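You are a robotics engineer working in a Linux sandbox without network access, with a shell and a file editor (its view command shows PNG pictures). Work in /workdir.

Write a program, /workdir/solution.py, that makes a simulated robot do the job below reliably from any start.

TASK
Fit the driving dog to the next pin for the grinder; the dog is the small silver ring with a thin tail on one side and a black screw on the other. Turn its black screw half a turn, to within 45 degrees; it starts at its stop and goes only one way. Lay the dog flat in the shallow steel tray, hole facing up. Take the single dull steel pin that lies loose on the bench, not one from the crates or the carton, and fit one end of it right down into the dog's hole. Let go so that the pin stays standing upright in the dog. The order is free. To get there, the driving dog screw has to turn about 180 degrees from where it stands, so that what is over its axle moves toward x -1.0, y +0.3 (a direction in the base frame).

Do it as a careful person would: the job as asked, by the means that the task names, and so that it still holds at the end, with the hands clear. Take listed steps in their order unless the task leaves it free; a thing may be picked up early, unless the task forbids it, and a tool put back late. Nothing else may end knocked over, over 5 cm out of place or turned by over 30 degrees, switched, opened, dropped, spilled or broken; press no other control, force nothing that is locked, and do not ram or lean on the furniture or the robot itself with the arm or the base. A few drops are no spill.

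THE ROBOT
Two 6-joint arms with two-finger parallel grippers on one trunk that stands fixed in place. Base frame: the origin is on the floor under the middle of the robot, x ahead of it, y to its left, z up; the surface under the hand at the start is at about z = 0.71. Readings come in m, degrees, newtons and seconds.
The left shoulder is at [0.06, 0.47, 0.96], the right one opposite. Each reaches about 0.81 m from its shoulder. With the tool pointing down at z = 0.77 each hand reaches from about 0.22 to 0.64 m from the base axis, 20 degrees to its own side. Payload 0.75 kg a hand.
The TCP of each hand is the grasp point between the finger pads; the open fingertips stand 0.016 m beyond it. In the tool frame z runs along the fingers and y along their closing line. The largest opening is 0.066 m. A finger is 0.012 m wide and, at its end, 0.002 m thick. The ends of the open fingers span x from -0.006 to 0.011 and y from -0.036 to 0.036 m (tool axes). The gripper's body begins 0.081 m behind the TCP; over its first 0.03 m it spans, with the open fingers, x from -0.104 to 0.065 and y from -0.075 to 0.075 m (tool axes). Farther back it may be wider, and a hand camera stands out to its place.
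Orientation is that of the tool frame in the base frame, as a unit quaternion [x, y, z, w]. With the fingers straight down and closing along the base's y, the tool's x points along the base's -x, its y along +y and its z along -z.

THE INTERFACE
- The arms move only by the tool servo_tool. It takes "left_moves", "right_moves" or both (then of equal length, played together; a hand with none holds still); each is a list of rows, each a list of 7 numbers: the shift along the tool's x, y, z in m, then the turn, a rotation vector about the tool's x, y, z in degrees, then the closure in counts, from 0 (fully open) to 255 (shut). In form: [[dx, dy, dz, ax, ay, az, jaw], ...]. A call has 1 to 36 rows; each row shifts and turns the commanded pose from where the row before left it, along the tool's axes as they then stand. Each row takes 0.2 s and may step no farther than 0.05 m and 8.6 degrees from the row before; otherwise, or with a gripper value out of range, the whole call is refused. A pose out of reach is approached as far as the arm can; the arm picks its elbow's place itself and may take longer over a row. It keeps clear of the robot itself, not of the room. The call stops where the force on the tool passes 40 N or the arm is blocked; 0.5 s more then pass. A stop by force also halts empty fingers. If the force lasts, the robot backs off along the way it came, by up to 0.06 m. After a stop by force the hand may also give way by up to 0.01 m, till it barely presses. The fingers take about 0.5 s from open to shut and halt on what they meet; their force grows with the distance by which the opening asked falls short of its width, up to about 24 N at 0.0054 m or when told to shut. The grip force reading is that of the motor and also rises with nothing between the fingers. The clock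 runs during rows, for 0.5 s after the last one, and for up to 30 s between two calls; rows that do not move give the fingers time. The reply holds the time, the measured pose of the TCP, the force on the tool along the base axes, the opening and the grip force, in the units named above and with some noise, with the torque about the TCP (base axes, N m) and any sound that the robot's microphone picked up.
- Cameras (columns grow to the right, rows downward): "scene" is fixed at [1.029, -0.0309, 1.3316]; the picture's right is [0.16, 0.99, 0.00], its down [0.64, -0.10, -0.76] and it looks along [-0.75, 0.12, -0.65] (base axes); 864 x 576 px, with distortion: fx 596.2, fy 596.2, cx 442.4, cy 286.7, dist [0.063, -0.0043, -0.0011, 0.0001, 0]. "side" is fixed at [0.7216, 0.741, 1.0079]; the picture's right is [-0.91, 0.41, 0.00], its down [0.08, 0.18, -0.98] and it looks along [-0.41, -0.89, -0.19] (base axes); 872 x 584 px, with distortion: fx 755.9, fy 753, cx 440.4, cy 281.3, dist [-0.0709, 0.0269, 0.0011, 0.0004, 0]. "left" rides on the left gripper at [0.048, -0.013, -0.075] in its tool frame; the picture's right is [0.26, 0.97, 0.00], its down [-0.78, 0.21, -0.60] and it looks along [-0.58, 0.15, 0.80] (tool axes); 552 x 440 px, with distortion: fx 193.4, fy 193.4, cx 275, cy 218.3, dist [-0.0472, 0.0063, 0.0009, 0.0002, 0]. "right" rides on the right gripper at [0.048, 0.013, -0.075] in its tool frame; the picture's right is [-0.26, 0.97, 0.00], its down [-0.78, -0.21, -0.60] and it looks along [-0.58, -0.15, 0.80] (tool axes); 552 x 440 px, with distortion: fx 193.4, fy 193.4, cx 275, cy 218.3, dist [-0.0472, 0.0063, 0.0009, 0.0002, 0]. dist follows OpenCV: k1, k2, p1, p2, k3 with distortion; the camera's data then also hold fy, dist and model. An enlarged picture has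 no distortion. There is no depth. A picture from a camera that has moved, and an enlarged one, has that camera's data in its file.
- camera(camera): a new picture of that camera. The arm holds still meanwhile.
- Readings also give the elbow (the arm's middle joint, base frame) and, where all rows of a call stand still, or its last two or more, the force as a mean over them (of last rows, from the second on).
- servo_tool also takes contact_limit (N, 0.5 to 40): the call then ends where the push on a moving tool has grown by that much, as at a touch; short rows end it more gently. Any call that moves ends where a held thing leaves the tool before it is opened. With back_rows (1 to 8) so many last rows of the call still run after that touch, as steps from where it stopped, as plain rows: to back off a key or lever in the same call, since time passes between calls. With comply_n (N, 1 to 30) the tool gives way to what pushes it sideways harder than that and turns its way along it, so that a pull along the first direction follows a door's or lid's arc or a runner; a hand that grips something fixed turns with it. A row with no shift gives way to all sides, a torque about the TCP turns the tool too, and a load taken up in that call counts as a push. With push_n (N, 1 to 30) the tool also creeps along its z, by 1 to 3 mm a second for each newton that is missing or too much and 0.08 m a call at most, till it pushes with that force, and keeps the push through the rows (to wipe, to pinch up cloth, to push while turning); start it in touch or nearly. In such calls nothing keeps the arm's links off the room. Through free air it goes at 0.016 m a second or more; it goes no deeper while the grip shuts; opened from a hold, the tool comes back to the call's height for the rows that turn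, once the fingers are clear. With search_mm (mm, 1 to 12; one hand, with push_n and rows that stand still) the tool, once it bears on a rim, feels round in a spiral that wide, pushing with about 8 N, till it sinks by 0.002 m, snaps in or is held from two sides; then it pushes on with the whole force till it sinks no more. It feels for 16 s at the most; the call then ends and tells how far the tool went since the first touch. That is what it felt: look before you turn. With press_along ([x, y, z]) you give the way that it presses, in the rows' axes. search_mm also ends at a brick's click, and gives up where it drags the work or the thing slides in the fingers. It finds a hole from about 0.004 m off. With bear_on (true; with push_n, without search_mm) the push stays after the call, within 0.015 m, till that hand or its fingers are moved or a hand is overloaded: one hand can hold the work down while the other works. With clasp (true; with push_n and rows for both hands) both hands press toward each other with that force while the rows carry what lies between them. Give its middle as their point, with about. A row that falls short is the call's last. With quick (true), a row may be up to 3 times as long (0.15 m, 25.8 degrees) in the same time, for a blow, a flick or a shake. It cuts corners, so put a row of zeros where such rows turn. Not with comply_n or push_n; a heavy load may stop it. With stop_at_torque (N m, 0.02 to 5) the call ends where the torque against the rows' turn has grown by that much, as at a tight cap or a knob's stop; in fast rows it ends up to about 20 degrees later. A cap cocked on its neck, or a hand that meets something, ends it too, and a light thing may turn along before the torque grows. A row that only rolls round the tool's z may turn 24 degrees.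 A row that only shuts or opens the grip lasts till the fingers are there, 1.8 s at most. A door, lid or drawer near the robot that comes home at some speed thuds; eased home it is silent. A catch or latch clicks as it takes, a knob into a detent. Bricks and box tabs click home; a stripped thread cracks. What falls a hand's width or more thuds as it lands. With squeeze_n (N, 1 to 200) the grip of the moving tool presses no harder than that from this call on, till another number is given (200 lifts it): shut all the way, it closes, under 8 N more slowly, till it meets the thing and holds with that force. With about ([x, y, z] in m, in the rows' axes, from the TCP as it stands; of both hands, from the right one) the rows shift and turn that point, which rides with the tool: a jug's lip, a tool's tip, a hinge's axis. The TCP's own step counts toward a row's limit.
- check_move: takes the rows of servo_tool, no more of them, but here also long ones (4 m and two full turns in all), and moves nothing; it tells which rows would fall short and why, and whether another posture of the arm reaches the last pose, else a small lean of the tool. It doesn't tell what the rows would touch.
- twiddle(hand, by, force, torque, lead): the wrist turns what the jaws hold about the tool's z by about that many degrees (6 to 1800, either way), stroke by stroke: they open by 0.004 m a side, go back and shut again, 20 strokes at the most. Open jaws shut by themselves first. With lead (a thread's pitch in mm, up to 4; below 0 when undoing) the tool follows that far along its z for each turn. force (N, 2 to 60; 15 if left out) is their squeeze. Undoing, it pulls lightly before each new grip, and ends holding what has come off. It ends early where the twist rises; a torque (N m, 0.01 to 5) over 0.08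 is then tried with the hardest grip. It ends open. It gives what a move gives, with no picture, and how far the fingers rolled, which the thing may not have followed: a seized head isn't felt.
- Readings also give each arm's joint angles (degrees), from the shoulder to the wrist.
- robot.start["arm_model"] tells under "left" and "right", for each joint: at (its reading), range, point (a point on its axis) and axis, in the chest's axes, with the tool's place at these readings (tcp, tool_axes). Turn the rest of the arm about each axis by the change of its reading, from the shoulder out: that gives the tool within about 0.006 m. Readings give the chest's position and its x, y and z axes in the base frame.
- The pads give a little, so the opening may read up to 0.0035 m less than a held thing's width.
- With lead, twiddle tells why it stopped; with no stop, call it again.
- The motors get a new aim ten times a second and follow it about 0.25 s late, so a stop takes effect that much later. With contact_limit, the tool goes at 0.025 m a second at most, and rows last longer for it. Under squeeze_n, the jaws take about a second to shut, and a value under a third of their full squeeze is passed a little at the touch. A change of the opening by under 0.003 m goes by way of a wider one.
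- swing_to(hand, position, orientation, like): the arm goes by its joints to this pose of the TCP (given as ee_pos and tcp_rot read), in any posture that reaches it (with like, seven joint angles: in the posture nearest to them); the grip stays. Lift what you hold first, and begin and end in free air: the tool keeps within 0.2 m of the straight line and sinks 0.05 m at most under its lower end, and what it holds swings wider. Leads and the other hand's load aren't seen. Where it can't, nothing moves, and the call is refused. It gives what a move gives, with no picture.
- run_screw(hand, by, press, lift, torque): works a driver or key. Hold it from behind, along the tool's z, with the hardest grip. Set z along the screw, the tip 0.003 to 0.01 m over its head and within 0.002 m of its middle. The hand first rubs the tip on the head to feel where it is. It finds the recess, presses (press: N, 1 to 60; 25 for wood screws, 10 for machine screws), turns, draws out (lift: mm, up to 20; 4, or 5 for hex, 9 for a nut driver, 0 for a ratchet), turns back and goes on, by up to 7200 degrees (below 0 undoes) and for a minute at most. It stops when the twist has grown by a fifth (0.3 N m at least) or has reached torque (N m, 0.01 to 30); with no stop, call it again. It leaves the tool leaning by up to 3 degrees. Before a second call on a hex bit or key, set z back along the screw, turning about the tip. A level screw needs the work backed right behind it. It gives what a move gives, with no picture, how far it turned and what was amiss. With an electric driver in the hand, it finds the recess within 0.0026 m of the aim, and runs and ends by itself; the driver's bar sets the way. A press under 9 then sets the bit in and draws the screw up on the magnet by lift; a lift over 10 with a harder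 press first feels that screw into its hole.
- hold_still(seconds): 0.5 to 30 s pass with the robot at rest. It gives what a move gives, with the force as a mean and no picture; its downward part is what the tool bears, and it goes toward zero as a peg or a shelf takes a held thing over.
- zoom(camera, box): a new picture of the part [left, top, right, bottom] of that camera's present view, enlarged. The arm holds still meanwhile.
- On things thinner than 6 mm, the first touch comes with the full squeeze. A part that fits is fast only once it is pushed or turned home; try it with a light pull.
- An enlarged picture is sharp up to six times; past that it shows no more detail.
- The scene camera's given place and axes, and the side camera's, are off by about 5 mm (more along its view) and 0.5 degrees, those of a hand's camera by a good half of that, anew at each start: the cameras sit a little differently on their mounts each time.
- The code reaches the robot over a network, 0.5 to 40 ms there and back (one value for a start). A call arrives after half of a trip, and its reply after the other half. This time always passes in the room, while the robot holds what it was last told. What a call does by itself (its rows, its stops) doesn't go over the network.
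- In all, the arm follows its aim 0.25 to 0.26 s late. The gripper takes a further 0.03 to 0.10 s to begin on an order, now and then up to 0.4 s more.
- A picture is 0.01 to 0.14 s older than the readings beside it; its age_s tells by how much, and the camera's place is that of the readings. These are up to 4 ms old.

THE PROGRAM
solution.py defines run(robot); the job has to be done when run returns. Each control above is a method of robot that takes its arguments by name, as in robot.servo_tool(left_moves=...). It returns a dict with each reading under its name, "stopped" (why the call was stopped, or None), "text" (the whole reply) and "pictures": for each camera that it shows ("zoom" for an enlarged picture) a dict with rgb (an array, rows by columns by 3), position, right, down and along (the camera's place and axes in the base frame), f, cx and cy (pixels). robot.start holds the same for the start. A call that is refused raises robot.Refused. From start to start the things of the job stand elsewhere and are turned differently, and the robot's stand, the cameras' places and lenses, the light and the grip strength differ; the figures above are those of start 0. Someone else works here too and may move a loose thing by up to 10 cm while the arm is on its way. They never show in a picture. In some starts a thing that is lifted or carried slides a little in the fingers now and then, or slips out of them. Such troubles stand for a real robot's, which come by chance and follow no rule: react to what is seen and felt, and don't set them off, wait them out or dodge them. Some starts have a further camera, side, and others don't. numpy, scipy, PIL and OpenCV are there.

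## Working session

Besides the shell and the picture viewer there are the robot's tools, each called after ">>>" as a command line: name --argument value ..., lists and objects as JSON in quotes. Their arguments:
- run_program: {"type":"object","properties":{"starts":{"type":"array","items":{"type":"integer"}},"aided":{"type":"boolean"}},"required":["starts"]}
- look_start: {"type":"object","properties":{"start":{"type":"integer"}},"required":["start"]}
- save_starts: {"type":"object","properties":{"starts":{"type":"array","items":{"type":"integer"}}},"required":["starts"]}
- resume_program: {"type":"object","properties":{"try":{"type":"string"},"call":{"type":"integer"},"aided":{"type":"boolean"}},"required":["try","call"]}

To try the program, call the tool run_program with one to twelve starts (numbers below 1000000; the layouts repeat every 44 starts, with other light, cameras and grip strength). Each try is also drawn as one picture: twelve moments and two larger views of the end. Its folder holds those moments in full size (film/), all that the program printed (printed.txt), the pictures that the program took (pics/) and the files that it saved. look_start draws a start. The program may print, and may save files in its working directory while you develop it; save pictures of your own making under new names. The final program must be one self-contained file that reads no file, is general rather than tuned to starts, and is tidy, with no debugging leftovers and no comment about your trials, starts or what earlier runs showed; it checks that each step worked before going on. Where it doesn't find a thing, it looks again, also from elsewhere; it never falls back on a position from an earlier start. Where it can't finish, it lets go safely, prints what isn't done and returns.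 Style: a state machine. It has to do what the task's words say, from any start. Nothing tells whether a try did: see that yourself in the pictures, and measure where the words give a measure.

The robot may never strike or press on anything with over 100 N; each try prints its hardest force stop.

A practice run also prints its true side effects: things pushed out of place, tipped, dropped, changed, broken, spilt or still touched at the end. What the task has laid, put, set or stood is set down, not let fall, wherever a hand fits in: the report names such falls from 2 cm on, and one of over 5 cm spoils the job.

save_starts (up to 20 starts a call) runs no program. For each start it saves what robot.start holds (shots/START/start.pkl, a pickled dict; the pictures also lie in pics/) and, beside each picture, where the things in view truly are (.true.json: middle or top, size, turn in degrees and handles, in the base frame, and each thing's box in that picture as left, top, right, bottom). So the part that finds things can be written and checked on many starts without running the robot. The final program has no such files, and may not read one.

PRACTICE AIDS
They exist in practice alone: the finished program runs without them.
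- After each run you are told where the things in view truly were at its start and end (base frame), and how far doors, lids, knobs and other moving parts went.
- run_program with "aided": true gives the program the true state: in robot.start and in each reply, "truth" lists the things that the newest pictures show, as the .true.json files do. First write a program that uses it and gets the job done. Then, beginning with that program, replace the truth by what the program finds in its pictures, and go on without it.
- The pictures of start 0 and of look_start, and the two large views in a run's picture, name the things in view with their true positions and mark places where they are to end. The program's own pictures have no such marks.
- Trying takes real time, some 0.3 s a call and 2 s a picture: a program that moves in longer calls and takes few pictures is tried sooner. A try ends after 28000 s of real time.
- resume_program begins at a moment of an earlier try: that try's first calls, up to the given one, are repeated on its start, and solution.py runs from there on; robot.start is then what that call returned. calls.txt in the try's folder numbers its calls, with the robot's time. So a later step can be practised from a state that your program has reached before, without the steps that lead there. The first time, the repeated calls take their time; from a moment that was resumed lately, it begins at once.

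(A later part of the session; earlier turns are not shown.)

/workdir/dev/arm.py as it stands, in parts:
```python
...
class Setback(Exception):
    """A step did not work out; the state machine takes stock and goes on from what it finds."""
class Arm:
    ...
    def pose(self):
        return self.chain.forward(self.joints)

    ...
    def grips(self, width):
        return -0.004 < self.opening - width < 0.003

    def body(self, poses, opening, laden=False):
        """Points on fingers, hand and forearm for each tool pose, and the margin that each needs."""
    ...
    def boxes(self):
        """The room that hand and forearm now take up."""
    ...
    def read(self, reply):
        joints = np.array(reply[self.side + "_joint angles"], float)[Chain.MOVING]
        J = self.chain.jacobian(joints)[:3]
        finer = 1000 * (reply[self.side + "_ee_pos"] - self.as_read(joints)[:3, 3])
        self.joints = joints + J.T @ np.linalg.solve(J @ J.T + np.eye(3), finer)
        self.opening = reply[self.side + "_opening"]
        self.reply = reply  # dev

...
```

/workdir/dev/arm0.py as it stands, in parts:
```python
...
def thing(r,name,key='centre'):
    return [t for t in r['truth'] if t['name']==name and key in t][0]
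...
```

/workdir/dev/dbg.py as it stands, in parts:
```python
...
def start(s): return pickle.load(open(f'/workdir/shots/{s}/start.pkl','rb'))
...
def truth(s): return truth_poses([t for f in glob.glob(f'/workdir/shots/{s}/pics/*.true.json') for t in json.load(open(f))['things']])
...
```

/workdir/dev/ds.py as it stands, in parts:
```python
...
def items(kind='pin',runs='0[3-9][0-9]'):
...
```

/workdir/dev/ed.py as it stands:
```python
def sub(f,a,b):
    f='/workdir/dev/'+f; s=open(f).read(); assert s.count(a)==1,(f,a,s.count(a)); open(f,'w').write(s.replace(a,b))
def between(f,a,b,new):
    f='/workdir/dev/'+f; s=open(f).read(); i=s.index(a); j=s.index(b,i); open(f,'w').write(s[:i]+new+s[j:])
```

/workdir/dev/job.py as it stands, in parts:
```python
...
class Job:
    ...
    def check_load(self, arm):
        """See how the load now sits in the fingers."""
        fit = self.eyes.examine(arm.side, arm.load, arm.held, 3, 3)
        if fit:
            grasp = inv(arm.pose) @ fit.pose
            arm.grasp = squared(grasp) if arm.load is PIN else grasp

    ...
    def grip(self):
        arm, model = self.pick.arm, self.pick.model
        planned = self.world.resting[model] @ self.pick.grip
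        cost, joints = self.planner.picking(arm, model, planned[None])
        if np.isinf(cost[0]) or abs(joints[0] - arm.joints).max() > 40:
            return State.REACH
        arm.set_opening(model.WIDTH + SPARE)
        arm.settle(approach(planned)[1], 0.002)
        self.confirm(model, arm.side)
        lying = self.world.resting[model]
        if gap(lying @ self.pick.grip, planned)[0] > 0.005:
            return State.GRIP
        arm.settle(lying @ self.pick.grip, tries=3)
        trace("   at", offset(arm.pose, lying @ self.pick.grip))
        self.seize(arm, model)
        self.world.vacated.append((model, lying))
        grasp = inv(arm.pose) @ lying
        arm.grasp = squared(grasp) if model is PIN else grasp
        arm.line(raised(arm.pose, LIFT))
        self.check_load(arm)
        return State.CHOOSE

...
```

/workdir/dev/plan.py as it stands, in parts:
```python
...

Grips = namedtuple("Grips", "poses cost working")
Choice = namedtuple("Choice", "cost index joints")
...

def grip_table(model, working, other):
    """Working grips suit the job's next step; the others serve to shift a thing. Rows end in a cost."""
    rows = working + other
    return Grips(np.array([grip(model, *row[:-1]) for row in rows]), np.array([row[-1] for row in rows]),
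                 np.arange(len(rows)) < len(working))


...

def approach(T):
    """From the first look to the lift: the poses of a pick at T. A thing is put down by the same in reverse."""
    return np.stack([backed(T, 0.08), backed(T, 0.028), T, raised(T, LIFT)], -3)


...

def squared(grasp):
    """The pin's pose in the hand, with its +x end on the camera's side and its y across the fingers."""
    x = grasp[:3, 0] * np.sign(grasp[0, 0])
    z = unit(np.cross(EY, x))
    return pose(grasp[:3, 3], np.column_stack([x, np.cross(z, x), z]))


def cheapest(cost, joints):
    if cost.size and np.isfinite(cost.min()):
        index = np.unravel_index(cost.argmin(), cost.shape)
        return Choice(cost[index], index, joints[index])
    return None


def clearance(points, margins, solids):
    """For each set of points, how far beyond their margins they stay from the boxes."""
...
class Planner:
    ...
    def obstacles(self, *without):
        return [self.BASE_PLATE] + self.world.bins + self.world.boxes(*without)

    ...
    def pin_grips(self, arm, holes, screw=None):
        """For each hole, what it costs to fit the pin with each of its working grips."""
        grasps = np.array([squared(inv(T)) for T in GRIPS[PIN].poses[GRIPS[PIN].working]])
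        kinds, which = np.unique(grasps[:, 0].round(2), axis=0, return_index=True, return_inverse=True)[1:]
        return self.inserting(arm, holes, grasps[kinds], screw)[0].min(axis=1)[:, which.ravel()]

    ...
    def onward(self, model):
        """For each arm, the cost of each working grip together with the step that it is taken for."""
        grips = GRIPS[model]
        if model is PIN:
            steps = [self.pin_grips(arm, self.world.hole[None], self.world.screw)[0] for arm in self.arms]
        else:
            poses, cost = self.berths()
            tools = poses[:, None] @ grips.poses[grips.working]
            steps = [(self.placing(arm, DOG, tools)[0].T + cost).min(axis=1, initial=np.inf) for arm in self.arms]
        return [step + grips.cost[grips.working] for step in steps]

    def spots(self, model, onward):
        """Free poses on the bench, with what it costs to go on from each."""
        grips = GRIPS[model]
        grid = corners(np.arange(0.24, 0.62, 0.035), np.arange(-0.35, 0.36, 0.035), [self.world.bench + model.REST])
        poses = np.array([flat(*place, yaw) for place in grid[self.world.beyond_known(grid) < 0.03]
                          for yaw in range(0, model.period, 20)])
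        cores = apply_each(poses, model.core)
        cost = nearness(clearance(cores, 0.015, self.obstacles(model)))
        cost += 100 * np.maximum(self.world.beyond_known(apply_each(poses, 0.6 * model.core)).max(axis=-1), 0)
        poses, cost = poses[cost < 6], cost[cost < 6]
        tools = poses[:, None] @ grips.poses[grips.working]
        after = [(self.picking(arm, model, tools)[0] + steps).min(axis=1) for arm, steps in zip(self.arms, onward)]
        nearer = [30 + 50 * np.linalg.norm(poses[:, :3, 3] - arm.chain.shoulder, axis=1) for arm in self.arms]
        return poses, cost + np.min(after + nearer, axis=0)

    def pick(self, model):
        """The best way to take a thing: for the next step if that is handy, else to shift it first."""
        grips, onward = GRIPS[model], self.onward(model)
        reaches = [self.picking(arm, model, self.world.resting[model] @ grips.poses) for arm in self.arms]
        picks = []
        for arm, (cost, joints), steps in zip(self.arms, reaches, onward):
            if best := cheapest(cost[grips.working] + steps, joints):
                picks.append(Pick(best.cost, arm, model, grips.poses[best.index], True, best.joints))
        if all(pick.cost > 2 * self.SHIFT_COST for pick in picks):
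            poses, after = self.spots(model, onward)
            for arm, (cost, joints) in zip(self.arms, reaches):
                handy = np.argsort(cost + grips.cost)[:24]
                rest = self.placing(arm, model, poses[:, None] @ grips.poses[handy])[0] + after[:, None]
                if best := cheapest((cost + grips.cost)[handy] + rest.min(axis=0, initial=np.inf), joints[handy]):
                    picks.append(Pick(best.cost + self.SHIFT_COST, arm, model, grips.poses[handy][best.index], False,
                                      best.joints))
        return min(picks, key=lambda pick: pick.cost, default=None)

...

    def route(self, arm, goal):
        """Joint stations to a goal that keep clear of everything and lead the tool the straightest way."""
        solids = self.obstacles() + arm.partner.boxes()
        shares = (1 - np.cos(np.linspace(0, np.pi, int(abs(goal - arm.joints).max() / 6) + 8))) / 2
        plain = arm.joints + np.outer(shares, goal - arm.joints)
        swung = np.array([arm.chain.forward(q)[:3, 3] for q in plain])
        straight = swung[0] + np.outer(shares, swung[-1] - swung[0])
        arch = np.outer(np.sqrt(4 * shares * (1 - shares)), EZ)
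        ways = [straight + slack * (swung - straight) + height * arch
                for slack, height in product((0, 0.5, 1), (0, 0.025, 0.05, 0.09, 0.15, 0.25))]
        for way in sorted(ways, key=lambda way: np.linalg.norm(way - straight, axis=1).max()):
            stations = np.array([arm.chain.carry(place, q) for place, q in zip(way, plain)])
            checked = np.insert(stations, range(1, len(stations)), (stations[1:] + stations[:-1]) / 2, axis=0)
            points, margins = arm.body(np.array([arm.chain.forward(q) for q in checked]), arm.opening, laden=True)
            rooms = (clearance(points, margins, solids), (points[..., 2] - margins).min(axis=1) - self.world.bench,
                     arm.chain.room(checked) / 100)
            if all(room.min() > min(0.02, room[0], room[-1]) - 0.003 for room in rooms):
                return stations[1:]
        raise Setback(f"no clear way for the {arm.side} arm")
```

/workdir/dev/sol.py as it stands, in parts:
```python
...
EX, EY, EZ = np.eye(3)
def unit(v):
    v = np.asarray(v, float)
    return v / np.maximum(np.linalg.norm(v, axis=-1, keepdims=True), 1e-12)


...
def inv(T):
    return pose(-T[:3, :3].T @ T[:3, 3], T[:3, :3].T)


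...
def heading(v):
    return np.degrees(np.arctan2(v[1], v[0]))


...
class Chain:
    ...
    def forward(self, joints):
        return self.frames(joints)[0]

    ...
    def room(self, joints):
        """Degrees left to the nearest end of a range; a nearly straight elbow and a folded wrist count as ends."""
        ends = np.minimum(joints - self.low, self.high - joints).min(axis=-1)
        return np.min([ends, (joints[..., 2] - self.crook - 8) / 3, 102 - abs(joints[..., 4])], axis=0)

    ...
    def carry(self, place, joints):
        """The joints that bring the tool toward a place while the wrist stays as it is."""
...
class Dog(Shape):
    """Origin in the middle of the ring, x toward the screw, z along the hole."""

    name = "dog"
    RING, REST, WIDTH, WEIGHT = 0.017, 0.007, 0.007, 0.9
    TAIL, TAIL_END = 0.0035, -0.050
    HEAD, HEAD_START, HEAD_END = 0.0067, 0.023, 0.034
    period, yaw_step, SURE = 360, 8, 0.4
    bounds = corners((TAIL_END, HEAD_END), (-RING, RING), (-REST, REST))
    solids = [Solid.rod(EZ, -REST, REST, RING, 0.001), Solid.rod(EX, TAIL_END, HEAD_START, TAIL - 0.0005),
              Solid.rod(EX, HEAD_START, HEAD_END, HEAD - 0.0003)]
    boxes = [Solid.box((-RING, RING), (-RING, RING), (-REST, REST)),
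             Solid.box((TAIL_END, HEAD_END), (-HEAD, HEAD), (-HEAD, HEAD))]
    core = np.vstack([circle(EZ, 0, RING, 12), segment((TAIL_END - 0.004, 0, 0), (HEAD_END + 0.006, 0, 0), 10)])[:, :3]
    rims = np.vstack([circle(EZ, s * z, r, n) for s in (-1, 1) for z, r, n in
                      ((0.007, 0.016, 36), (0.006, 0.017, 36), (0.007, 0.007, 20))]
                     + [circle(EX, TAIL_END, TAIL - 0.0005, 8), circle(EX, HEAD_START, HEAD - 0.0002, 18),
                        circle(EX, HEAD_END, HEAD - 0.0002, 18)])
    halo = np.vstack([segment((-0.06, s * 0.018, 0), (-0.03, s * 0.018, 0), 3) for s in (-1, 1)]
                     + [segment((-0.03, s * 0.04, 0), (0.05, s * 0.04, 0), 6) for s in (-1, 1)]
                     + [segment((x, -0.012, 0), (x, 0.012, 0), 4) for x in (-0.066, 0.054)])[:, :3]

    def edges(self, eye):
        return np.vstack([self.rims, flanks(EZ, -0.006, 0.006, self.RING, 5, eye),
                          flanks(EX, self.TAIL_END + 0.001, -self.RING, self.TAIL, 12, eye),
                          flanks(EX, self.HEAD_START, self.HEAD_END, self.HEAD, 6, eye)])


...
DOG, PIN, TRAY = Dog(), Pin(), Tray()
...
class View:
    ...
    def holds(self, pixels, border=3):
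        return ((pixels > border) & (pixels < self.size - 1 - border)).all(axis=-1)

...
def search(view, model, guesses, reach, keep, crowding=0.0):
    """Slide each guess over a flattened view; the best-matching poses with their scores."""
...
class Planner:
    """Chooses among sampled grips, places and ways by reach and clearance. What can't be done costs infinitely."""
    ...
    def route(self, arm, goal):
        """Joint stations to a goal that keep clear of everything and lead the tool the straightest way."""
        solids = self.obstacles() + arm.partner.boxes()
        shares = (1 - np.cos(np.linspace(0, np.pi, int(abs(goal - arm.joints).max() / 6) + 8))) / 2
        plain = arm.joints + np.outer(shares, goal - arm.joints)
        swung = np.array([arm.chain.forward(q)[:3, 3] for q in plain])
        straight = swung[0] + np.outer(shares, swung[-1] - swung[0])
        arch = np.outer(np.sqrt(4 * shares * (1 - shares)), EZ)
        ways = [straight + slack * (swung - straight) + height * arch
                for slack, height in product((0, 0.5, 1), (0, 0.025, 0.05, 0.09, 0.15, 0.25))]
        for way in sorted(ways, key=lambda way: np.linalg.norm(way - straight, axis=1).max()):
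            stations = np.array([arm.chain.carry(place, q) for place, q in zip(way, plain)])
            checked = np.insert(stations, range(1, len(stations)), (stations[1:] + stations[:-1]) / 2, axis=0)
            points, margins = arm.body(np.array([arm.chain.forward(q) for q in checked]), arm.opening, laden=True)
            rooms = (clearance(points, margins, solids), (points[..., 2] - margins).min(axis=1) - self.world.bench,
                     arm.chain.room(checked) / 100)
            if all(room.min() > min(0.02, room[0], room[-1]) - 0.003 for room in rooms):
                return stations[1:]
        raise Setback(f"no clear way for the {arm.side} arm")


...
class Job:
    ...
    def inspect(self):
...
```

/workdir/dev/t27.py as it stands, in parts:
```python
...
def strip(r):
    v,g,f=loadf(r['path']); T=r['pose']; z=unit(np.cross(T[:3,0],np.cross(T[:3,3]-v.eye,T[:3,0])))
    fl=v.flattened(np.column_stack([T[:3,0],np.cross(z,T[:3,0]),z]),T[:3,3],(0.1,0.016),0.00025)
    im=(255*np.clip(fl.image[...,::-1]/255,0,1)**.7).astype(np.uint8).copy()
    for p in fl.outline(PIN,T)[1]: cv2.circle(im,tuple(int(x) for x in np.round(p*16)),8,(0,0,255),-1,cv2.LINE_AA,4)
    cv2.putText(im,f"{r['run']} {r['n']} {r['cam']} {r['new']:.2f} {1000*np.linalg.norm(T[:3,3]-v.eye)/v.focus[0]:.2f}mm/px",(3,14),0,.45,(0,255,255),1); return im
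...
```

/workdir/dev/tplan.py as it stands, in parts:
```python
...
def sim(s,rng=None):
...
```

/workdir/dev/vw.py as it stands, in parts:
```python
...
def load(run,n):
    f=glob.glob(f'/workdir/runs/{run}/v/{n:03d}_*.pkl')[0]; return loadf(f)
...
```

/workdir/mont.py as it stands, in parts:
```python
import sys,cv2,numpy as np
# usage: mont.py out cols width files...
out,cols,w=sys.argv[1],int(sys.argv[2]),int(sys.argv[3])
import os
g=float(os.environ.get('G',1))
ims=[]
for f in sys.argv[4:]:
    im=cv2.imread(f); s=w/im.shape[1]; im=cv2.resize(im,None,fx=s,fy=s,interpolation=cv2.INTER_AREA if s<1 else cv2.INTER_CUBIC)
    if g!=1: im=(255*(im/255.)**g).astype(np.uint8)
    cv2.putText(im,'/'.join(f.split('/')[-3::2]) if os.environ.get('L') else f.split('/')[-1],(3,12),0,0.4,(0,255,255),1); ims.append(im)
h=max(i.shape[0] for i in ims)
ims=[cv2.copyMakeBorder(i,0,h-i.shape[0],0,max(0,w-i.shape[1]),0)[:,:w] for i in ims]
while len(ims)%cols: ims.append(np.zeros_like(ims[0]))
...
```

```bash
cd /workdir; python3 mont.py /tmp/a.png 3 520 runs/049_start42/v/014* runs/049_start95/v/010* runs/049_start43/v/010* runs/049_start42/v/016* runs/049_start43/v/012* runs/049_start97/v/012* 2>&1 | tail -1; python3 mont.py /tmp/a.png 3 520 runs/049_start42/v/014*.jpg runs/049_start95/v/010*.jpg runs/049_start43/v/010*.jpg runs/049_start42/v/016*.jpg runs/049_start43/v/012*.jpg runs/049_start97/v/012*.jpg; cat dev/tplan.py dev/pl.sh; python3 -c "
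import pickle;s=pickle.load(open('shots/0/start.pkl','rb'));print(s['arm_model']['left']['range'])"
```

```text
AttributeError: 'NoneType' object has no attribute 'shape'
import sys,time
from dbg import start,truth
import sol
from sol import *
cv2.setNumThreads(1)
class R:
    Refused=KeyError
def sim(s,rng=None):
    r=R(); r.start=start(s); J=Job(r); W=J.world; P=J.planner; t=truth(s)
    for m in (TRAY,DOG,PIN): W.assume(m,t[m.name],1)
    if rng is not None:
        m=(DOG,PIN)[rng.integers(2)]
        while True:
            a=rng.uniform(0,7);T=pose(rng.uniform(.03,.1)*np.array([np.cos(a),np.sin(a),0]))@t[m.name]@turn(rng.uniform(-30,30)*EZ)
            if clearance(apply(T,m.core),0.015,P.obstacles(m))>0 and T[0,3]>0.24: break
        W.assume(m,T,1)
    out=[f'{s:2d} bins{len(W.bins)}']+([f'{m.name}->{T[:2,3]}'] if rng is not None else [])
    def go(a,q):
        if abs(q-a.joints).max()>2:
            st=P.route(a,q); z=max(a.chain.forward(x)[2,3] for x in st)
            if a.load: out.append(f'[z{z-.71:.2f} dq{abs(q-a.joints).max():.0f}{"X" if q[4]*a.joints[4]<0 else ""}]')
            a.joints=q.copy()
    def park(a): go(a,Job.PARK)
    def setpose(a,T): a.joints=a.chain.follow(T,a.joints)
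    def put(a,spot):
        park(a.partner); go(a,spot[1]); W.assume(a.load,spot[0],1); setpose(a,backed(spot[0]@inv(a.grasp),.08)); a.load=None
    def aside(a):
        spot=P.put(a,*P.spots(a.load,P.onward(a.load)))
        if not spot: raise Setback('nospot')
        out.append(f'aside({spot[0][0,3]:.2f},{spot[0][1,3]:.2f},{heading(spot[0][:3,0]):.0f})'); put(a,spot)
    t0=time.time()
    try:
        for k in range(7):
            p=P.pick(J.wanted)
            if not p: raise Setback('nopick')
            a=p.arm; z=p.grip[:3,2]
            out.append(f'| {a.side[0]}:{p.model.name}{"" if p.working else "~"} c{p.cost:.1f} tilt{-np.degrees(np.arcsin(p.grip[2,0])):.0f} lean{np.degrees(np.arcsin(p.grip[2,1])):.0f}')
            park(a.partner); go(a,p.joints); L=W.resting[p.model]; del W.resting[p.model]; W.vacated.append((p.model,L))
            a.load=p.model; a.grasp=inv(p.grip) if p.model is DOG else squared(inv(p.grip)); setpose(a,raised(L@p.grip,LIFT))
            if not p.working: aside(a); continue
            if p.model is DOG:
                if not J.screw_turned:
                    m=P.meeting(a,180)
                    if not m: out.append('NOMEET'); aside(a); continue
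                    go(a,m.joints); c,j,ro=P.turning(a.partner,a.held[None],180); b=cheapest(c[0],j[0]); go(a.partner,b.joints)
                    out.append(f'meet({a.held[0,3]:.2f},{a.held[1,3]:.2f},{a.held[2,3]-.71:.2f},y{heading(a.held[:3,0]):.0f},p{np.degrees(np.arcsin(a.held[2,0])):.0f},r{ro[b.index]})c{b.cost:.1f}')
                    for sh in (.25,.5,.75,1): setpose(a.partner,a.held@on_screw(ro[b.index]+180*sh,.05))
                    J.turned=180
                park(a.partner); b=P.put(a,*P.berths())
                if not b: out.append('NOBERTH'); aside(a); continue
                put(a,b); out.append('laid')
            else:
                c,j,be=P.inserting(a,W.hole[None],a.grasp[None],W.screw); b=cheapest(c[0,:,0],j[0,:,0]); go(a,b.joints)
                v=P.viewpoint(a.partner,W.hole,38); out.append(f'ins c{b.cost:.1f} a{wrap(be[b.index][0]-heading(W.hole-a.chain.shoulder)):.0f} skew{wrap(be[b.index][1]-W.screw):.0f} rel{wrap(W.screw-be[b.index][0]):.0f} q2 {a.joints[1]:.0f} q5 {a.joints[4]:.0f} {a.chain.follow(upright(W.hole,be[b.index][0])@inv(a.grasp),a.joints)[4]:.0f}')
                if v:
                    go(a.partner,v.joints); d=W.hole-W.camera(a.partner.side)[:3,3]; out.append(f'view d{np.linalg.norm(d):.2f} az{wrap(heading(d)-be[b.index][0]):.0f}')
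                else: out.append('NOVIEW')
                setpose(a,backed(raised(a.pose,-.044),.05)); a.load=None; W.assume(PIN,upright(W.hole-.014*EZ,0),0); park(a.partner); park(a)
                break
        else: out.append('LOOP')
    except Setback as e: out.append(f'FAIL {e}')
    print(*out,f'{time.time()-t0:.0f}s',flush=True)
if __name__=='__main__':
    for s in eval(sys.argv[1]): sim(s%44,np.random.default_rng(s) if s>=44 else None)
#!/bin/bash
cd /workdir/dev
(OMP_NUM_THREADS=1 python3 tplan.py "range($1,$2,2)" > p0.txt & OMP_NUM_THREADS=1 python3 tplan.py "range($1+1,$2,2)" > p1.txt; wait); sort -n p0.txt p1.txt > p.txt
[[-175.0, 175.0], [-104.0, 70.0], [0.0, 0.0], [2.0, 178.0], [-175.0, 175.0], [-105.0, 126.0], [-175.0, 175.0]]
```

View /tmp/a.png

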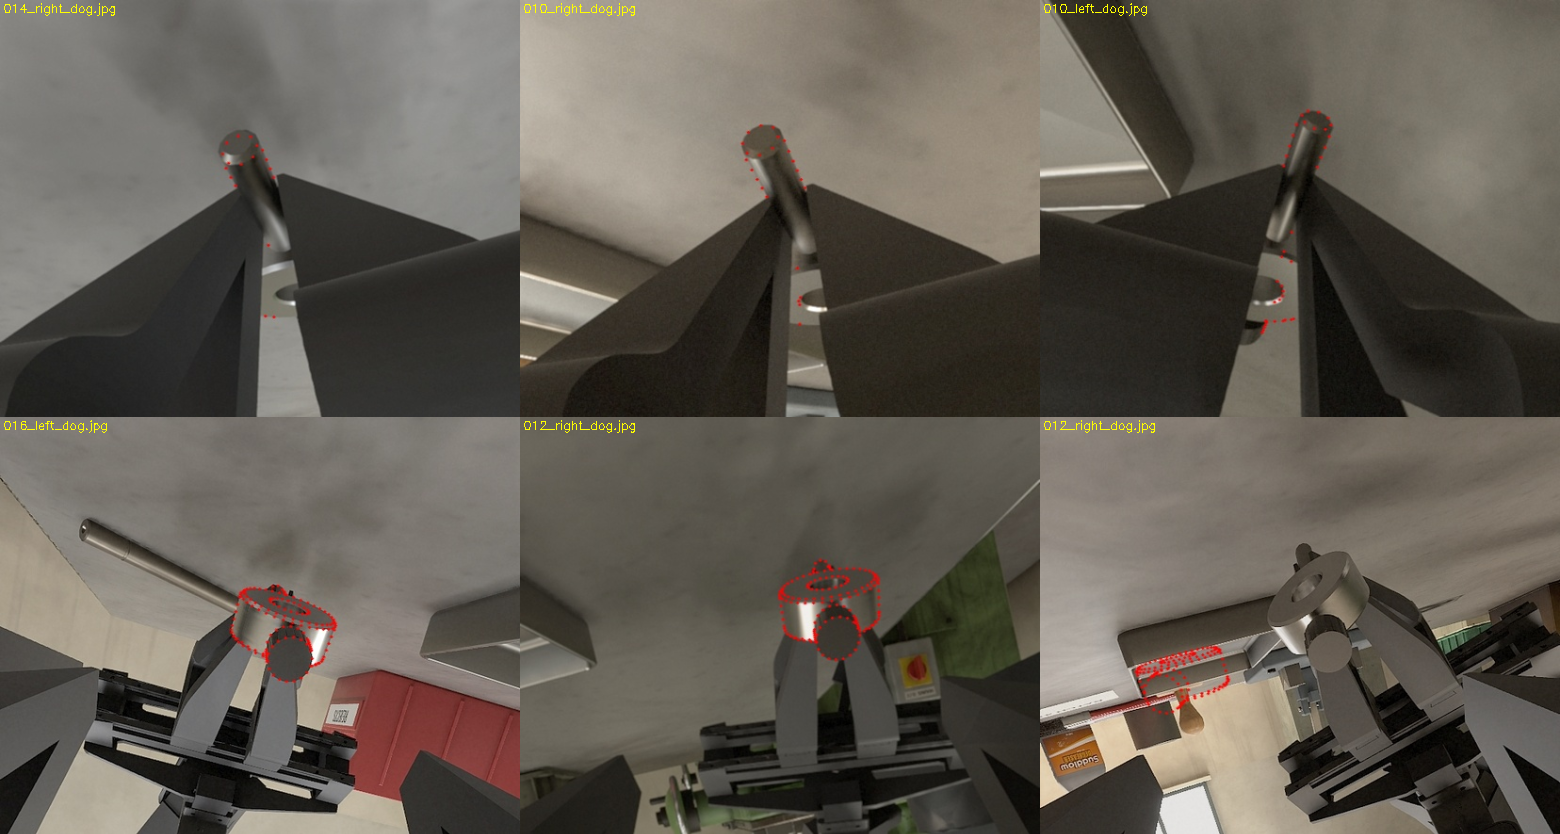

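```bash
cd /workdir; cat > slides.py <<'EOF'
import sys,re,glob,numpy as np
n=0
for f in sorted(glob.glob('/workdir/runs/'+sys.argv[1]+'/out.txt')):
    held=None;k=0
    for l in open(f):
        if l.startswith('=='):
            st=l.split()[1];k=0
            if re.search(r'\[0.06\d*, 0.06\d*\]',l): held=None
        if ' pick ' in l: what=' '.join(l.split()[1:3])
        if l.startswith('   at '): held=what
        if held and f'] {held} q' in l:
            o=np.array(re.search(r'off \[(.*)\]',l).group(1).split(),float);n+=1;k+=1
            if (np.linalg.norm(o[:3])>float(sys.argv[2]) or np.linalg.norm(o[3:])>float(sys.argv[3])) and sys.argv[4] in held: print(f.split('/')[3],st,k,re.sub(' +',' ',l.strip()))
print(n)
EOF
python3 slides.py "0[34][5-8]_*" 1.8 2.5 dog
```

```text
036_start0 LAY_DOG 2 [22] left dog q=0.71 seen=0.90 off [-0.4 2.3 -3.3 1.5 0.3 3. ]
036_start0 LAY_DOG 4 [24] left dog q=0.63 seen=1.00 off [-0.1 -0. 2.5 0.3 -0.1 -0.4]
036_start28 LAY_DOG 4 [20] right dog q=0.71 seen=1.00 off [ 0. -0.4 2.2 -0. -0.5 0.1]
038_start10 LAY_DOG 2 [22] right dog q=0.71 seen=0.92 off [ 0.1 -0.1 -1.6 -0.5 0.3 4.4]
038_start11 LAY_DOG 2 [18] right dog q=0.62 seen=0.92 off [-0.3 -0. -1.3 -1.6 -0. -6.3]
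038_start13 LAY_DOG 4 [23] right dog q=0.67 seen=1.00 off [-0.7 0.5 1.8 -0.1 0.4 -0.3]
038_start6 LAY_DOG 4 [23] left dog q=0.69 seen=0.98 off [ 0.1 -0.1 1.8 -0.1 -0.2 0.3]
038_start8 LAY_DOG 4 [23] left dog q=0.77 seen=1.00 off [-1.3 -0.1 1.6 0.3 0.3 -0. ]
045_start15 OFFER_SCREW 1 [21] right dog q=0.67 seen=0.93 off [-0. 0.2 -1.4 -0.5 -1.4 2.4]
045_start19 LAY_DOG 4 [20] left dog q=0.70 seen=1.00 off [ 0.6 0. 3.1 0.1 -0.7 -0.1]
045_start22 LAY_DOG 2 [21] left dog q=0.72 seen=0.92 off [ 0.2 -0.1 -3.9 0.1 0.1 3. ]
045_start24 LAY_DOG 4 [23] right dog q=0.58 seen=1.00 off [-2.4 -0.9 -0. -2.1 -0.4 -0.4]
046_start29 GRIP 1 [10] right dog q=0.78 seen=0.93 off [-0.1 0.3 -1.4 -0.2 0.4 5. ]
046_start29 SET_ASIDE 1 [11] right dog q=0.77 seen=0.92 off [ 0.1 0. -2.7 0.8 0.5 3. ]
046_start29 LAY_DOG 4 [27] right dog q=0.73 seen=1.00 off [-0.2 0.9 0.8 0.1 -0.3 5.4]
046_start33 LAY_DOG 2 [27] left dog q=0.60 seen=0.92 off [ 0. 0.4 -1.1 0.4 0.1 2.8]
046_start37 LAY_DOG 4 [23] right dog q=0.78 seen=1.00 off [-0.4 0.2 2.3 0.4 0.1 0. ]
046_start38 LAY_DOG 2 [33] left dog q=0.64 seen=0.93 off [-0. 0. -4.1 0. -0.1 -3.3]
048_start88 LAY_DOG 4 [20] left dog q=0.72 seen=1.00 off [-0.3 0.2 2.5 0.2 0. -0.1]
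048_start90 LAY_DOG 4 [23] left dog q=0.63 seen=1.00 off [ 0.4 -1.3 1.5 -0.4 -0. -0.1]
048_start94 LAY_DOG 4 [20] left dog q=0.65 seen=0.99 off [-0.3 0.6 1.7 0.2 -0.1 0.1]
048_start95 LAY_DOG 2 [21] right dog q=0.61 seen=0.92 off [-0.6 -0.6 -2.6 -1. 0.9 3.4]
048_start95 LAY_DOG 4 [23] right dog q=0.66 seen=1.00 off [-0.4 0.1 2.6 -0.3 -0. -0. ]
048_start96 LAY_DOG 4 [23] left dog q=0.74 seen=1.00 off [-0.5 -0.1 2.4 0.2 -0.2 -0.2]
048_start98 LAY_DOG 4 [20] right dog q=0.63 seen=1.00 off [-1.2 -0.6 1.6 -0.3 0.1 0.1]
445
```

```bash
cd /workdir/dev; python3 - <<'EOF'
from ed import *
s=open('plan.py').read()
i=s.index('def squared(grasp):'); j=s.index('def cheapest(')
open('plan.py','w').write(s[:i]+s[j:])
between('plan.py','def grip_table(','def approach(','''def squared(model, grasp):
    """A thing's pose in the hand once the pads have rolled it square. The pin's +x end is on the camera's side."""
    x = grasp[:3, 0] * (np.sign(grasp[0, 0]) if model is PIN else 1)
    z = unit(np.cross(EY, x)) * np.sign(x[0])
    return pose(grasp[:3, 3], np.column_stack([x, np.cross(z, x), z]))


def grip_table(model, working, other):
    """Working grips suit the job's next step; the others serve to shift a thing. Rows end in a cost."""
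    rows = working + other
    poses = np.array([grip(model, *row[:-1]) for row in rows])
    return Grips(poses, np.array([inv(squared(model, inv(T))) for T in poses]), np.array([row[-1] for row in rows]),
                 np.arange(len(rows)) < len(working))


# The dog is held by its tail: fingers that slid off its ring would spin it as it fell.
GRIPS = {
    DOG: grip_table(DOG, [(0, t, s, -0.03, abs(t - 40) / 14 + (s / 8) ** 2) for t, s in
                          product((20, 30, 40, 50), range(-16, 17, 8))],
                    [(end, way * t, s, way * (t / 5000 - 0.035), abs(t) / 60 + (s / 8) ** 2) for (end, way), t, s in
                     product(((0, 1), (180, -1)), (-30, -15, 0, 15), range(-16, 17, 8))]),
    PIN: grip_table(PIN, [(end, t, s, a, (30 + t) / 8 + abs(s) / 6 + 50 * (a + 0.008)) for end, t, s, a in
                          product((0, 180), (-30, -22, -15), range(-16, 17, 8), (-0.008, 0.01, 0.025))],
                    [(end, t, s, a, abs(t) / 60 + (s / 8) ** 2 + 70 * abs(a)) for end, t, s, a in
                     product((0, 180), (-30, -15, 0, 15, 30, 45), range(-24, 25, 8), (-0.025, 0, 0.025))]),
}


''')
sub('plan.py','"poses cost working"','"poses holds cost working"')
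sub('plan.py','grasps = np.array([squared(inv(T)) for T in GRIPS[PIN].poses[GRIPS[PIN].working]])','grasps = np.linalg.inv(GRIPS[PIN].holds[GRIPS[PIN].working])')
sub('plan.py','''            tools = poses[:, None] @ grips.poses[grips.working]
            steps =''','''            tools = poses[:, None] @ grips.holds[grips.working]
            steps =''')
sub('plan.py','poses[:, None] @ grips.poses[handy])[0]','poses[:, None] @ grips.holds[handy])[0]')
sub('plan.py','for yaw in range(0, model.period, 20)])','for yaw in range(0, 360, 20)])')
sub('job.py','''            grasp = inv(arm.pose) @ fit.pose
            arm.grasp = squared(grasp) if arm.load is PIN else grasp''','''            arm.grasp = squared(arm.load, inv(arm.pose) @ fit.pose)''')
sub('job.py','''        grasp = inv(arm.pose) @ lying
        arm.grasp = squared(grasp) if model is PIN else grasp''','''        arm.grasp = squared(model, inv(arm.pose) @ lying)''')
sub('tplan.py','a.grasp=inv(p.grip) if p.model is DOG else squared(inv(p.grip))','a.grasp=squared(p.model,inv(p.grip))')
EOF
python3 build.py; cp p.txt p_ring.txt; time ./pl.sh 0 44; sed -E 's/\| [lr]:pin(~?) c([0-9.]+) [^|]*/P\1\2 /g; s/bins[0-9] //; s/ +/ /g; s/tilt/t/g; s/lean/l/g' p.txt | cut -c1-230
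```

```text
 0 | l:dog c8.0 t20 l-8 [z0.06 dq120X] meet(0.36,0.00,0.05,y-90,p35,r-90)c1.9 [z0.06 dq81X] laid P10.2 
 1 | r:dog c5.0 t40 l0 [z0.11 dq21] meet(0.48,-0.14,0.11,y110,p15,r-90)c2.2 [z0.11 dq123X] laid P6.5 
 2 | l:dog c5.4 t20 l0 [z0.06 dq35] meet(0.42,0.07,0.05,y-110,p25,r-90)c2.2 [z0.06 dq105X] laid P~18.8 P6.6 
 3 | l:dog c4.5 t40 l0 [z0.06 dq59] meet(0.42,0.07,0.05,y-90,p25,r-90)c2.2 [z0.08 dq100X] laid P~23.1 P6.2 
 4 | l:dog c5.0 t40 l0 [z0.07 dq41] meet(0.36,-0.00,0.07,y-90,p25,r-90)c1.9 [z0.07 dq77] laid P5.8 
 5 | r:dog c5.7 t20 l0 [z0.06 dq85] meet(0.36,-0.00,0.05,y90,p25,r-90)c1.9 [z0.06 dq66] laid P6.4 
 6 | l:dog c5.1 t30 l0 [z0.07 dq68] meet(0.36,-0.07,0.07,y-90,p25,r-90)c2.1 [z0.09 dq122] laid P5.4 
 7 | r:dog c7.0 t30 l0 [z0.07 dq67X] meet(0.42,-0.00,0.07,y90,p25,r-90)c1.9 [z0.07 dq75] laid P8.3 
 8 | l:dog c4.8 t40 l0 [z0.06 dq39] meet(0.36,0.07,0.05,y-90,p25,r-90)c2.1 [z0.06 dq61] laid P~18.7 P6.6 
 9 | l:dog c10.8 t19 l16 [z0.06 dq29] meet(0.42,0.00,0.05,y-110,p25,r-90)c1.9 [z0.06 dq83] laid P~23.2 P6.9 
10 | r:dog c10.3 t19 l16 [z0.06 dq87] meet(0.36,-0.00,0.05,y90,p25,r-90)c1.9 [z0.10 dq123] laid P6.4 
11 | r:dog c5.3 t20 l0 [z0.06 dq73X] meet(0.36,-0.14,0.05,y90,p25,r-90)c2.5 [z0.06 dq84X] laid P6.1 
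12 | r:dog c5.1 t20 l0 [z0.06 dq89] meet(0.36,-0.00,0.05,y90,p25,r-90)c1.9 [z0.06 dq79X] laid P12.5 
13 | r:dog c4.9 t30 l0 [z0.06 dq91X] meet(0.42,-0.00,0.05,y90,p25,r-90)c2.0 [z0.06 dq82X] laid P5.6 
14 | l:dog~ c15.1 t0 l0 aside(0.31,0.11,-100) [z0.06 dq112] | l:dog c4.2 t40 l0 [z0.07 dq36] meet(0.36,0.00,0.07,y-90,p25,r-90)c1.9 [z0.07 dq70] laid P5.9 
15 | r:dog~ c15.9 t0 l0 aside(0.35,-0.17,-60) [z0.06 dq21] | r:dog c4.1 t30 l0 [z0.07 dq116X] meet(0.36,-0.14,0.07,y90,p25,r-90)c2.2 [z0.07 dq61] laid P7.2 
16 | l:dog c5.2 t40 l0 [z0.07 dq22] meet(0.36,-0.07,0.07,y-90,p15,r-90)c2.2 [z0.07 dq51] laid P5.1 
17 | l:dog c5.3 t20 l0 [z0.07 dq54] meet(0.42,0.00,0.07,y-110,p25,r-90)c1.8 [z0.07 dq61] laid P6.6 
18 | r:dog c4.9 t30 l0 [z0.07 dq25] meet(0.42,-0.14,0.07,y110,p25,r-90)c2.2 [z0.07 dq46] laid P5.8 
19 | l:dog c5.2 t20 l0 [z0.08 dq110X] meet(0.36,0.00,0.05,y-90,p25,r-90)c2.0 [z0.06 dq72] laid P7.8 
20 | r:dog~ c16.5 t-15 l0 aside(0.31,-0.03,-100) [z0.06 dq73] | l:dog c5.2 t30 l0 [z0.07 dq62] meet(0.36,-0.00,0.07,y-90,p25,r-90)c1.9 [z0.07 dq95] laid P7.1 
21 | r:dog c5.7 t40 l0 [z0.07 dq44] meet(0.42,-0.00,0.07,y90,p15,r-90)c2.1 [z0.07 dq28] laid P6.0 
22 | l:dog~ c17.7 t0 l0 aside(0.42,0.04,0) [z0.06 dq22] | l:dog c6.8 t30 l0 [z0.06 dq95X] meet(0.36,0.00,0.05,y-90,p35,r-90)c1.9 [z0.06 dq106] laid P10.8 
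23 | l:dog c4.8 t30 l0 [z0.06 dq54] meet(0.48,0.00,0.05,y-90,p25,r-90)c2.2 [z0.06 dq40] laid P10.0 
24 | r:dog c6.1 t30 l0 [z0.07 dq37] meet(0.42,-0.07,0.07,y110,p25,r-90)c1.8 [z0.09 dq84] laid P5.5 
25 | r:dog c7.3 t30 l-8 [z0.07 dq18] meet(0.48,-0.07,0.07,y110,p15,r-90)c2.2 [z0.07 dq17] laid P6.0 
26 | r:dog c5.6 t30 l0 [z0.06 dq91X] meet(0.42,0.00,0.05,y90,p25,r-90)c2.0 [z0.06 dq76X] laid P5.9 
27 | r:dog~ c15.6 t0 l0 aside(0.35,-0.17,-60) [z0.06 dq41] | r:dog c4.2 t30 l0 [z0.07 dq116X] meet(0.36,-0.14,0.07,y90,p25,r-90)c2.2 [z0.07 dq79X] laid P5.7 
28 | r:dog c5.6 t30 l0 [z0.06 dq55] meet(0.42,-0.00,0.05,y90,p25,r-90)c2.0 [z0.08 dq83] laid P8.2 
29 | l:dog~ c16.5 t-15 l0 aside(0.31,0.00,-100) [z0.06 dq94] | l:dog c4.7 t30 l0 [z0.07 dq57] meet(0.36,0.00,0.07,y-90,p25,r-90)c1.9 [z0.09 dq71X] laid P5.7 
30 | l:dog c11.5 t20 l8 [z0.06 dq72] meet(0.42,0.00,0.05,y-90,p35,r-90)c2.0 [z0.06 dq120] laid P~17.9 P7.3 
31 | l:dog c13.2 t38 l-16 [z0.07 dq45] meet(0.42,0.07,0.07,y-110,p25,r-90)c2.0 [z0.09 dq116] laid P5.4 
32 | l:dog~ c17.2 t15 l0 aside(0.45,0.11,20) [z0.06 dq145] | l:dog c5.7 t40 l0 [z0.08 dq110X] meet(0.42,0.07,0.05,y-90,p25,r-110)c2.6 [z0.08 dq96X] laid P7.5 
33 | l:dog c4.2 t40 l0 [z0.07 dq34] meet(0.48,0.07,0.07,y-90,p25,r-90)c2.7 [z0.07 dq31] laid P~18.7 P6.8 
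34 | r:dog c5.9 t30 l0 [z0.06 dq34] meet(0.42,-0.07,0.05,y110,p25,r-90)c2.0 [z0.06 dq78] laid P5.7 
35 | r:dog c5.5 t40 l0 [z0.07 dq30] meet(0.36,-0.07,0.07,y90,p25,r-90)c1.9 [z0.07 dq91X] laid P5.8 
36 | r:dog c9.3 t20 l8 [z0.06 dq96] meet(0.36,-0.07,0.05,y90,p25,r-90)c2.1 [z0.08 dq142] laid P7.6 
37 | r:dog c5.7 t20 l0 [z0.06 dq72X] meet(0.36,0.07,0.05,y90,p35,r-90)c1.8 [z0.08 dq82X] laid P6.1 
38 | l:dog~ c17.3 t0 l0 aside(0.45,0.04,0) [z0.06 dq84] | l:dog c4.4 t30 l0 [z0.07 dq85X] meet(0.42,0.00,0.07,y-90,p25,r-90)c2.0 [z0.07 dq87] laid P8.0 
39 | r:dog c6.5 t30 l0 [z0.07 dq68] meet(0.48,-0.14,0.07,y110,p15,r-90)c3.1 [z0.09 dq143] laid P6.6 
40 | r:dog~ c22.5 t-29 l-16 aside(0.35,-0.14,-60) [z0.06 dq36] | r:dog c5.0 t30 l0 [z0.07 dq116X] meet(0.36,-0.07,0.07,y90,p25,r-90)c1.9 [z0.07 dq79X] laid P5.8 
41 | r:dog c4.7 t30 l0 [z0.07 dq68] meet(0.42,-0.00,0.07,y90,p15,r-90)c2.1 [z0.07 dq28] laid P5.3 
42 | r:dog c5.5 t20 l0 [z0.06 dq80] meet(0.36,-0.00,0.05,y90,p25,r-90)c1.9 [z0.10 dq127] laid P6.3 
43 | l:dog c6.6 t20 l0 [z0.10 dq123X] meet(0.36,-0.00,0.05,y-90,p35,r-90)c1.9 [z0.08 dq81X] laid P8.1 
real	1m8.487s
user	1m57.063s
sys	0m7.849s
```

```bash
cd /workdir/dev; time ./pl.sh 44 220; grep -c . p.txt; grep -E "NO|FAIL|LOOP" p.txt | sed -E 's/\[z[^]]*\] //g; s/ +/ /g' | cut -c1-260; echo; grep -o "[0-9]*s$" p.txt | sort -n | tail -3; grep -E "~.*~.*~" p.txt | wc -l
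```

```text
176
 3 bins1 pin->[ 0.69 -0.06] | l:dog c4.5 tilt40 lean0 meet(0.42,0.07,0.05,y-90,p25,r-90)c2.2 laid FAIL nopick 4s
 3 bins1 pin->[ 0.7 -0.04] | l:dog c4.5 tilt40 lean0 meet(0.42,0.07,0.05,y-90,p25,r-90)c2.2 laid FAIL nopick 3s
 8 bins0 pin->[ 0.44 -0.08] | l:dog c4.8 tilt40 lean0 meet(0.42,-0.00,0.05,y-90,p25,r-90)c2.2 laid | r:pin~ c17.4 tilt15 lean0 aside(0.38,0.00,-80) FAIL no clear way for the right arm 8s
25 bins1 dog->[0.54 0. ] FAIL nopick 1s
32 bins1 dog->[0.4 0.03] | l:dog~ c17.7 tilt15 lean0 aside(0.45,0.07,20) | l:dog c6.2 tilt30 lean0 meet(0.42,0.00,0.05,y-90,p25,r-90)c2.2 laid | l:pin c6.8 tilt-30 lean0 ins c4.9 a30 skew0 rel8 q2 51 q5 33 34 view d0.34 az49 FAIL no clear way for the left arm 
42 bins1 pin->[ 0.34 -0.11] | r:dog c5.7 tilt40 lean0 meet(0.36,-0.00,0.07,y90,p15,r-90)c2.1 laid | r:pin c6.0 tilt-30 lean0 ins c4.8 a-30 skew0 rel-1 q2 49 q5 33 35 view d0.34 az-58 FAIL no clear way for the right arm 2s

8s
8s
9s
0
real	4m22.269s
user	7m36.736s
sys	0m27.333s
```

```bash
cd /workdir/dev; cat > t34.py <<'EOF'
from tplan import *
import inspect,textwrap
src=textwrap.dedent(inspect.getsource(Planner.route)).replace("return stations[1:]\n","return stations[1:]\n        log.append([(round(1000*(r.min()-min(0.02,r[0],r[-1]))),int(r.argmin())) for r in rooms])\n").replace("    solids =","    log=[]\n    solids =").replace("    raise","    print(arm.joints,goal,len(checked),[r[[0,-1]] for r in rooms]);print(*log[::2],sep='\\n')\n    raise")
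exec(src,sol.__dict__); Planner.route=sol.route
for L in (8,32,42):
    for s in range(L+44,220,44): 
        import io,contextlib
        b=io.StringIO()
        with contextlib.redirect_stdout(b): sim(L,np.random.default_rng(s))
        if 'FAIL' in b.getvalue(): print(s,b.getvalue()[:700])
EOF
python3 t34.py
```

```text
52 [ 48.72  45.57  77.93 -11.72  44.48  40.85] [ 51.87  50.47  68.01  14.11  52.23 -55.89] 47 [array([0.  , 0.02]), array([0.02, 0.02]), array([0.2 , 0.16])]
[(-5, 16), (0, 46), (143, 46)]
[(-4, 16), (0, 46), (143, 46)]
[(-6, 17), (0, 46), (143, 46)]
[(-8, 17), (0, 46), (143, 46)]
[(-9, 17), (0, 46), (143, 46)]
[(-7, 9), (0, 46), (143, 46)]
[(-5, 5), (0, 46), (143, 46)]
[(-5, 5), (0, 46), (143, 46)]
[(-4, 3), (0, 46), (143, 46)]
 8 bins0 pin->[ 0.44 -0.08] | l:dog c4.8 tilt40 lean0 [z0.06 dq32] meet(0.42,-0.00,0.05,y-90,p25,r-90)c2.2 [z0.08 dq54] laid | r:pin~ c17.4 tilt15 lean0 aside(0.38,0.00,-80) FAIL no clear way for the right arm 7s

120 [ 40.61  46.28  76.89 -58.44  30.92  84.94] [10.  5. 85.  0. 85.  0.] 43 [array([0.02, 0.21]), array([0.09, 0.32]), array([0.19, 0.17])]
[(-8, 5), (70, 0), (150, 42)]
[(-13, 6), (70, 0), (150, 42)]
[(-9, 5), (70, 0), (150, 42)]
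[(-22, 7), (70, 0), (150, 42)]
[(-9, 5), (70, 0), (150, 42)]
[(-14, 6), (70, 0), (150, 42)]
[(-9, 5), (70, 0), (150, 42)]
[(-13, 5), (70, 0), (150, 42)]
[(-4, 3), (70, 0), (150, 42)]
32 bins1 dog->[0.4  0.03] | l:dog~ c17.7 tilt15 lean0 aside(0.45,0.07,20) [z0.06 dq153] | l:dog c6.2 tilt30 lean0 [z0.08 dq97X] meet(0.42,0.00,0.05,y-90,p25,r-90)c2.2 [z0.06 dq88X] laid | l:pin c6.8 tilt-30 lean0 [z0.13 dq77] ins c4.9 a30 skew0 rel8 q2 51 q5 33 34 view d0.34 az49 FAIL no 
86 [ 50.76  44.85  79.68 -60.38  31.74  86.45] [10.  5. 85.  0. 85.  0.] 43 [array([0.02, 0.19]), array([0.09, 0.32]), array([0.2 , 0.17])]
[(-6, 4), (71, 0), (150, 42)]
[(-16, 8), (71, 0), (150, 42)]
[(-17, 8), (71, 0), (150, 42)]
[(-25, 7), (71, 0), (150, 42)]
[(-25, 7), (71, 0), (150, 42)]
[(-25, 7), (71, 0), (150, 42)]
[(-6, 4), (71, 0), (150, 42)]
[(-12, 5), (71, 0), (150, 42)]
[(-4, 3), (71, 0), (150, 42)]
42 bins1 pin->[ 0.34 -0.11] | r:dog c5.7 tilt40 lean0 [z0.07 dq22] meet(0.36,-0.00,0.07,y90,p15,r-90)c2.1 [z0.07 dq71X] laid | r:pin c6.0 tilt-30 lean0 [z0.13 dq89] ins c4.8 a-30 skew0 rel-1 q2 49 q5 33 35 view d0.34 az-58 FAIL no clear way for the right arm 2s
```

```bash
cd /workdir/dev; python3 - <<'EOF'
from ed import *
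s=open('plan.py').read()
i=s.index('    def route(self')
s=s[:i]+'''    @staticmethod
    def ways(arm, goal):
        """Runs of joint stations to a goal: first those that lead the tool straightest, last those that rise first."""
        phase = np.linspace(0, np.pi, int(abs(goal - arm.joints).max() / 6) + 8)
        for haste in (1, 1.4):
            shares = np.clip((1 - haste * np.cos(phase)) / 2, 0, 1)
            plain = arm.joints + np.outer(shares, goal - arm.joints)
            swung = np.array([arm.chain.forward(q)[:3, 3] for q in plain])
            straight = swung[0] + np.outer(shares, swung[-1] - swung[0])
            detours = [slack * (swung - straight) + height * np.outer(np.sin(phase), EZ)
                       for slack, height in product((0, 0.5, 1), (0, 0.025, 0.05, 0.09, 0.15, 0.25))]
            for detour in sorted(detours, key=lambda detour: np.linalg.norm(detour, axis=1).max()):
                yield np.array([arm.chain.carry(place, q) for place, q in zip(straight + detour, plain)])

    def route(self, arm, goal):
        """The first way to a goal that keeps well clear of everything, or failing that, just clear."""
        solids = self.obstacles() + arm.partner.boxes()
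        for ample in (0.02, 0.003):
            for stations in self.ways(arm, goal):
                checked = np.insert(stations, range(1, len(stations)), (stations[1:] + stations[:-1]) / 2, axis=0)
                points, margins = arm.body(np.array([arm.chain.forward(q) for q in checked]), arm.opening, laden=True)
                rooms = (clearance(points, margins, solids), (points[..., 2] - margins).min(axis=1) - self.world.bench,
                         arm.chain.room(checked) / 100)
                if all(room.min() > min(ample, room[0], room[-1]) - 0.003 for room in rooms):
                    return stations[1:]
        raise Setback(f"no clear way for the {arm.side} arm")
'''
open('plan.py','w').write(s)
EOF
python3 build.py; python3 tplan.py "[52,120,86]" | cut -c1-420; python3 - <<'EOF'
from dbg import *
for s in (8,25): print({k:(v[:2,3],round(heading(v[:3,0]))) for k,v in truth(s).items()})
EOF
```

```text
 8 bins0 pin->[ 0.44 -0.08] | l:dog c4.8 tilt40 lean0 [z0.06 dq32] meet(0.42,-0.00,0.05,y-90,p25,r-90)c2.2 [z0.08 dq54] laid | r:pin~ c17.4 tilt15 lean0 aside(0.38,0.00,-80) FAIL no clear way for the right arm 9s
32 bins1 dog->[0.4  0.03] | l:dog~ c17.7 tilt15 lean0 aside(0.45,0.07,20) [z0.06 dq153] | l:dog c6.2 tilt30 lean0 [z0.08 dq97X] meet(0.42,0.00,0.05,y-90,p25,r-90)c2.2 [z0.06 dq88X] laid | l:pin c6.8 tilt-30 lean0 [z0.13 dq77] ins c4.9 a30 skew0 rel8 q2 51 q5 33 34 view d0.34 az49 4s
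42 bins1 pin->[ 0.34 -0.11] | r:dog c5.7 tilt40 lean0 [z0.07 dq22] meet(0.36,-0.00,0.07,y90,p15,r-90)c2.1 [z0.07 dq71X] laid | r:pin c6.0 tilt-30 lean0 [z0.13 dq89] ins c4.8 a-30 skew0 rel-1 q2 49 q5 33 35 view d0.34 az-58 2s
{'dog': (array([0.36, 0.11]), -96), 'pin': (array([ 0.49, -0.03]), -135), 'tray': (array([0.6 , 0.17]), 155)}
{'dog': (array([ 0.53, -0.03]), 107), 'pin': (array([ 0.37, -0.19]), -8), 'tray': (array([ 0.59, -0.27]), -180)}
```

```bash
cd /workdir/dev; cat > t34.py <<'EOF'
from tplan import *
old=Planner.route
def route(self,arm,goal):
    try: return old(self,arm,goal)
    except Setback:
        solids=self.obstacles()+arm.partner.boxes(); print(len(solids),list(self.world.resting),arm.partner.joints)
        for k,st in enumerate(self.ways(arm,goal)):
            if k not in (0,10,17,35): continue
            P,m=arm.body(np.array([arm.chain.forward(q) for q in st]),arm.opening,True)
            D=np.array([(P@s.planes[:,:3].T+s.planes[:,3]).max(-1)-m for s in solids]); i=np.unravel_index(D.argmin(),D.shape); print(k,D.shape,i,D.min(),P[i[1],i[2]],arm.opening)
        raise
Planner.route=route
sim(8,np.random.default_rng(52))
EOF
python3 t34.py | cut -c1-250
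```

```text
12 [<sol.Tray object at 0x7fe6d520c440>, <sol.Dog object at 0x7fe6ee536e40>] [10.  5. 85.  0. 85.  0.]
0 (12, 24, 120) (np.int64(0), np.int64(8), np.int64(119)) -0.0009149044752120861 [ 0.22 -0.28  0.86] 0.0659
10 (12, 24, 120) (np.int64(0), np.int64(4), np.int64(119)) -0.0020381391048431285 [ 0.22 -0.28  0.88] 0.0659
17 (12, 24, 120) (np.int64(0), np.int64(1), np.int64(119)) 0.0007833957672119252 [ 0.22 -0.28  0.87] 0.0659
35 (12, 24, 120) (np.int64(0), np.int64(1), np.int64(119)) 0.0009411990642547718 [ 0.22 -0.28  0.87] 0.0659
 8 bins0 pin->[ 0.44 -0.08] | l:dog c4.8 tilt40 lean0 [z0.06 dq32] meet(0.42,-0.00,0.05,y-90,p25,r-90)c2.2 [z0.08 dq54] laid | r:pin~ c17.4 tilt15 lean0 aside(0.38,0.00,-80) FAIL no clear way for the right arm 10s
```

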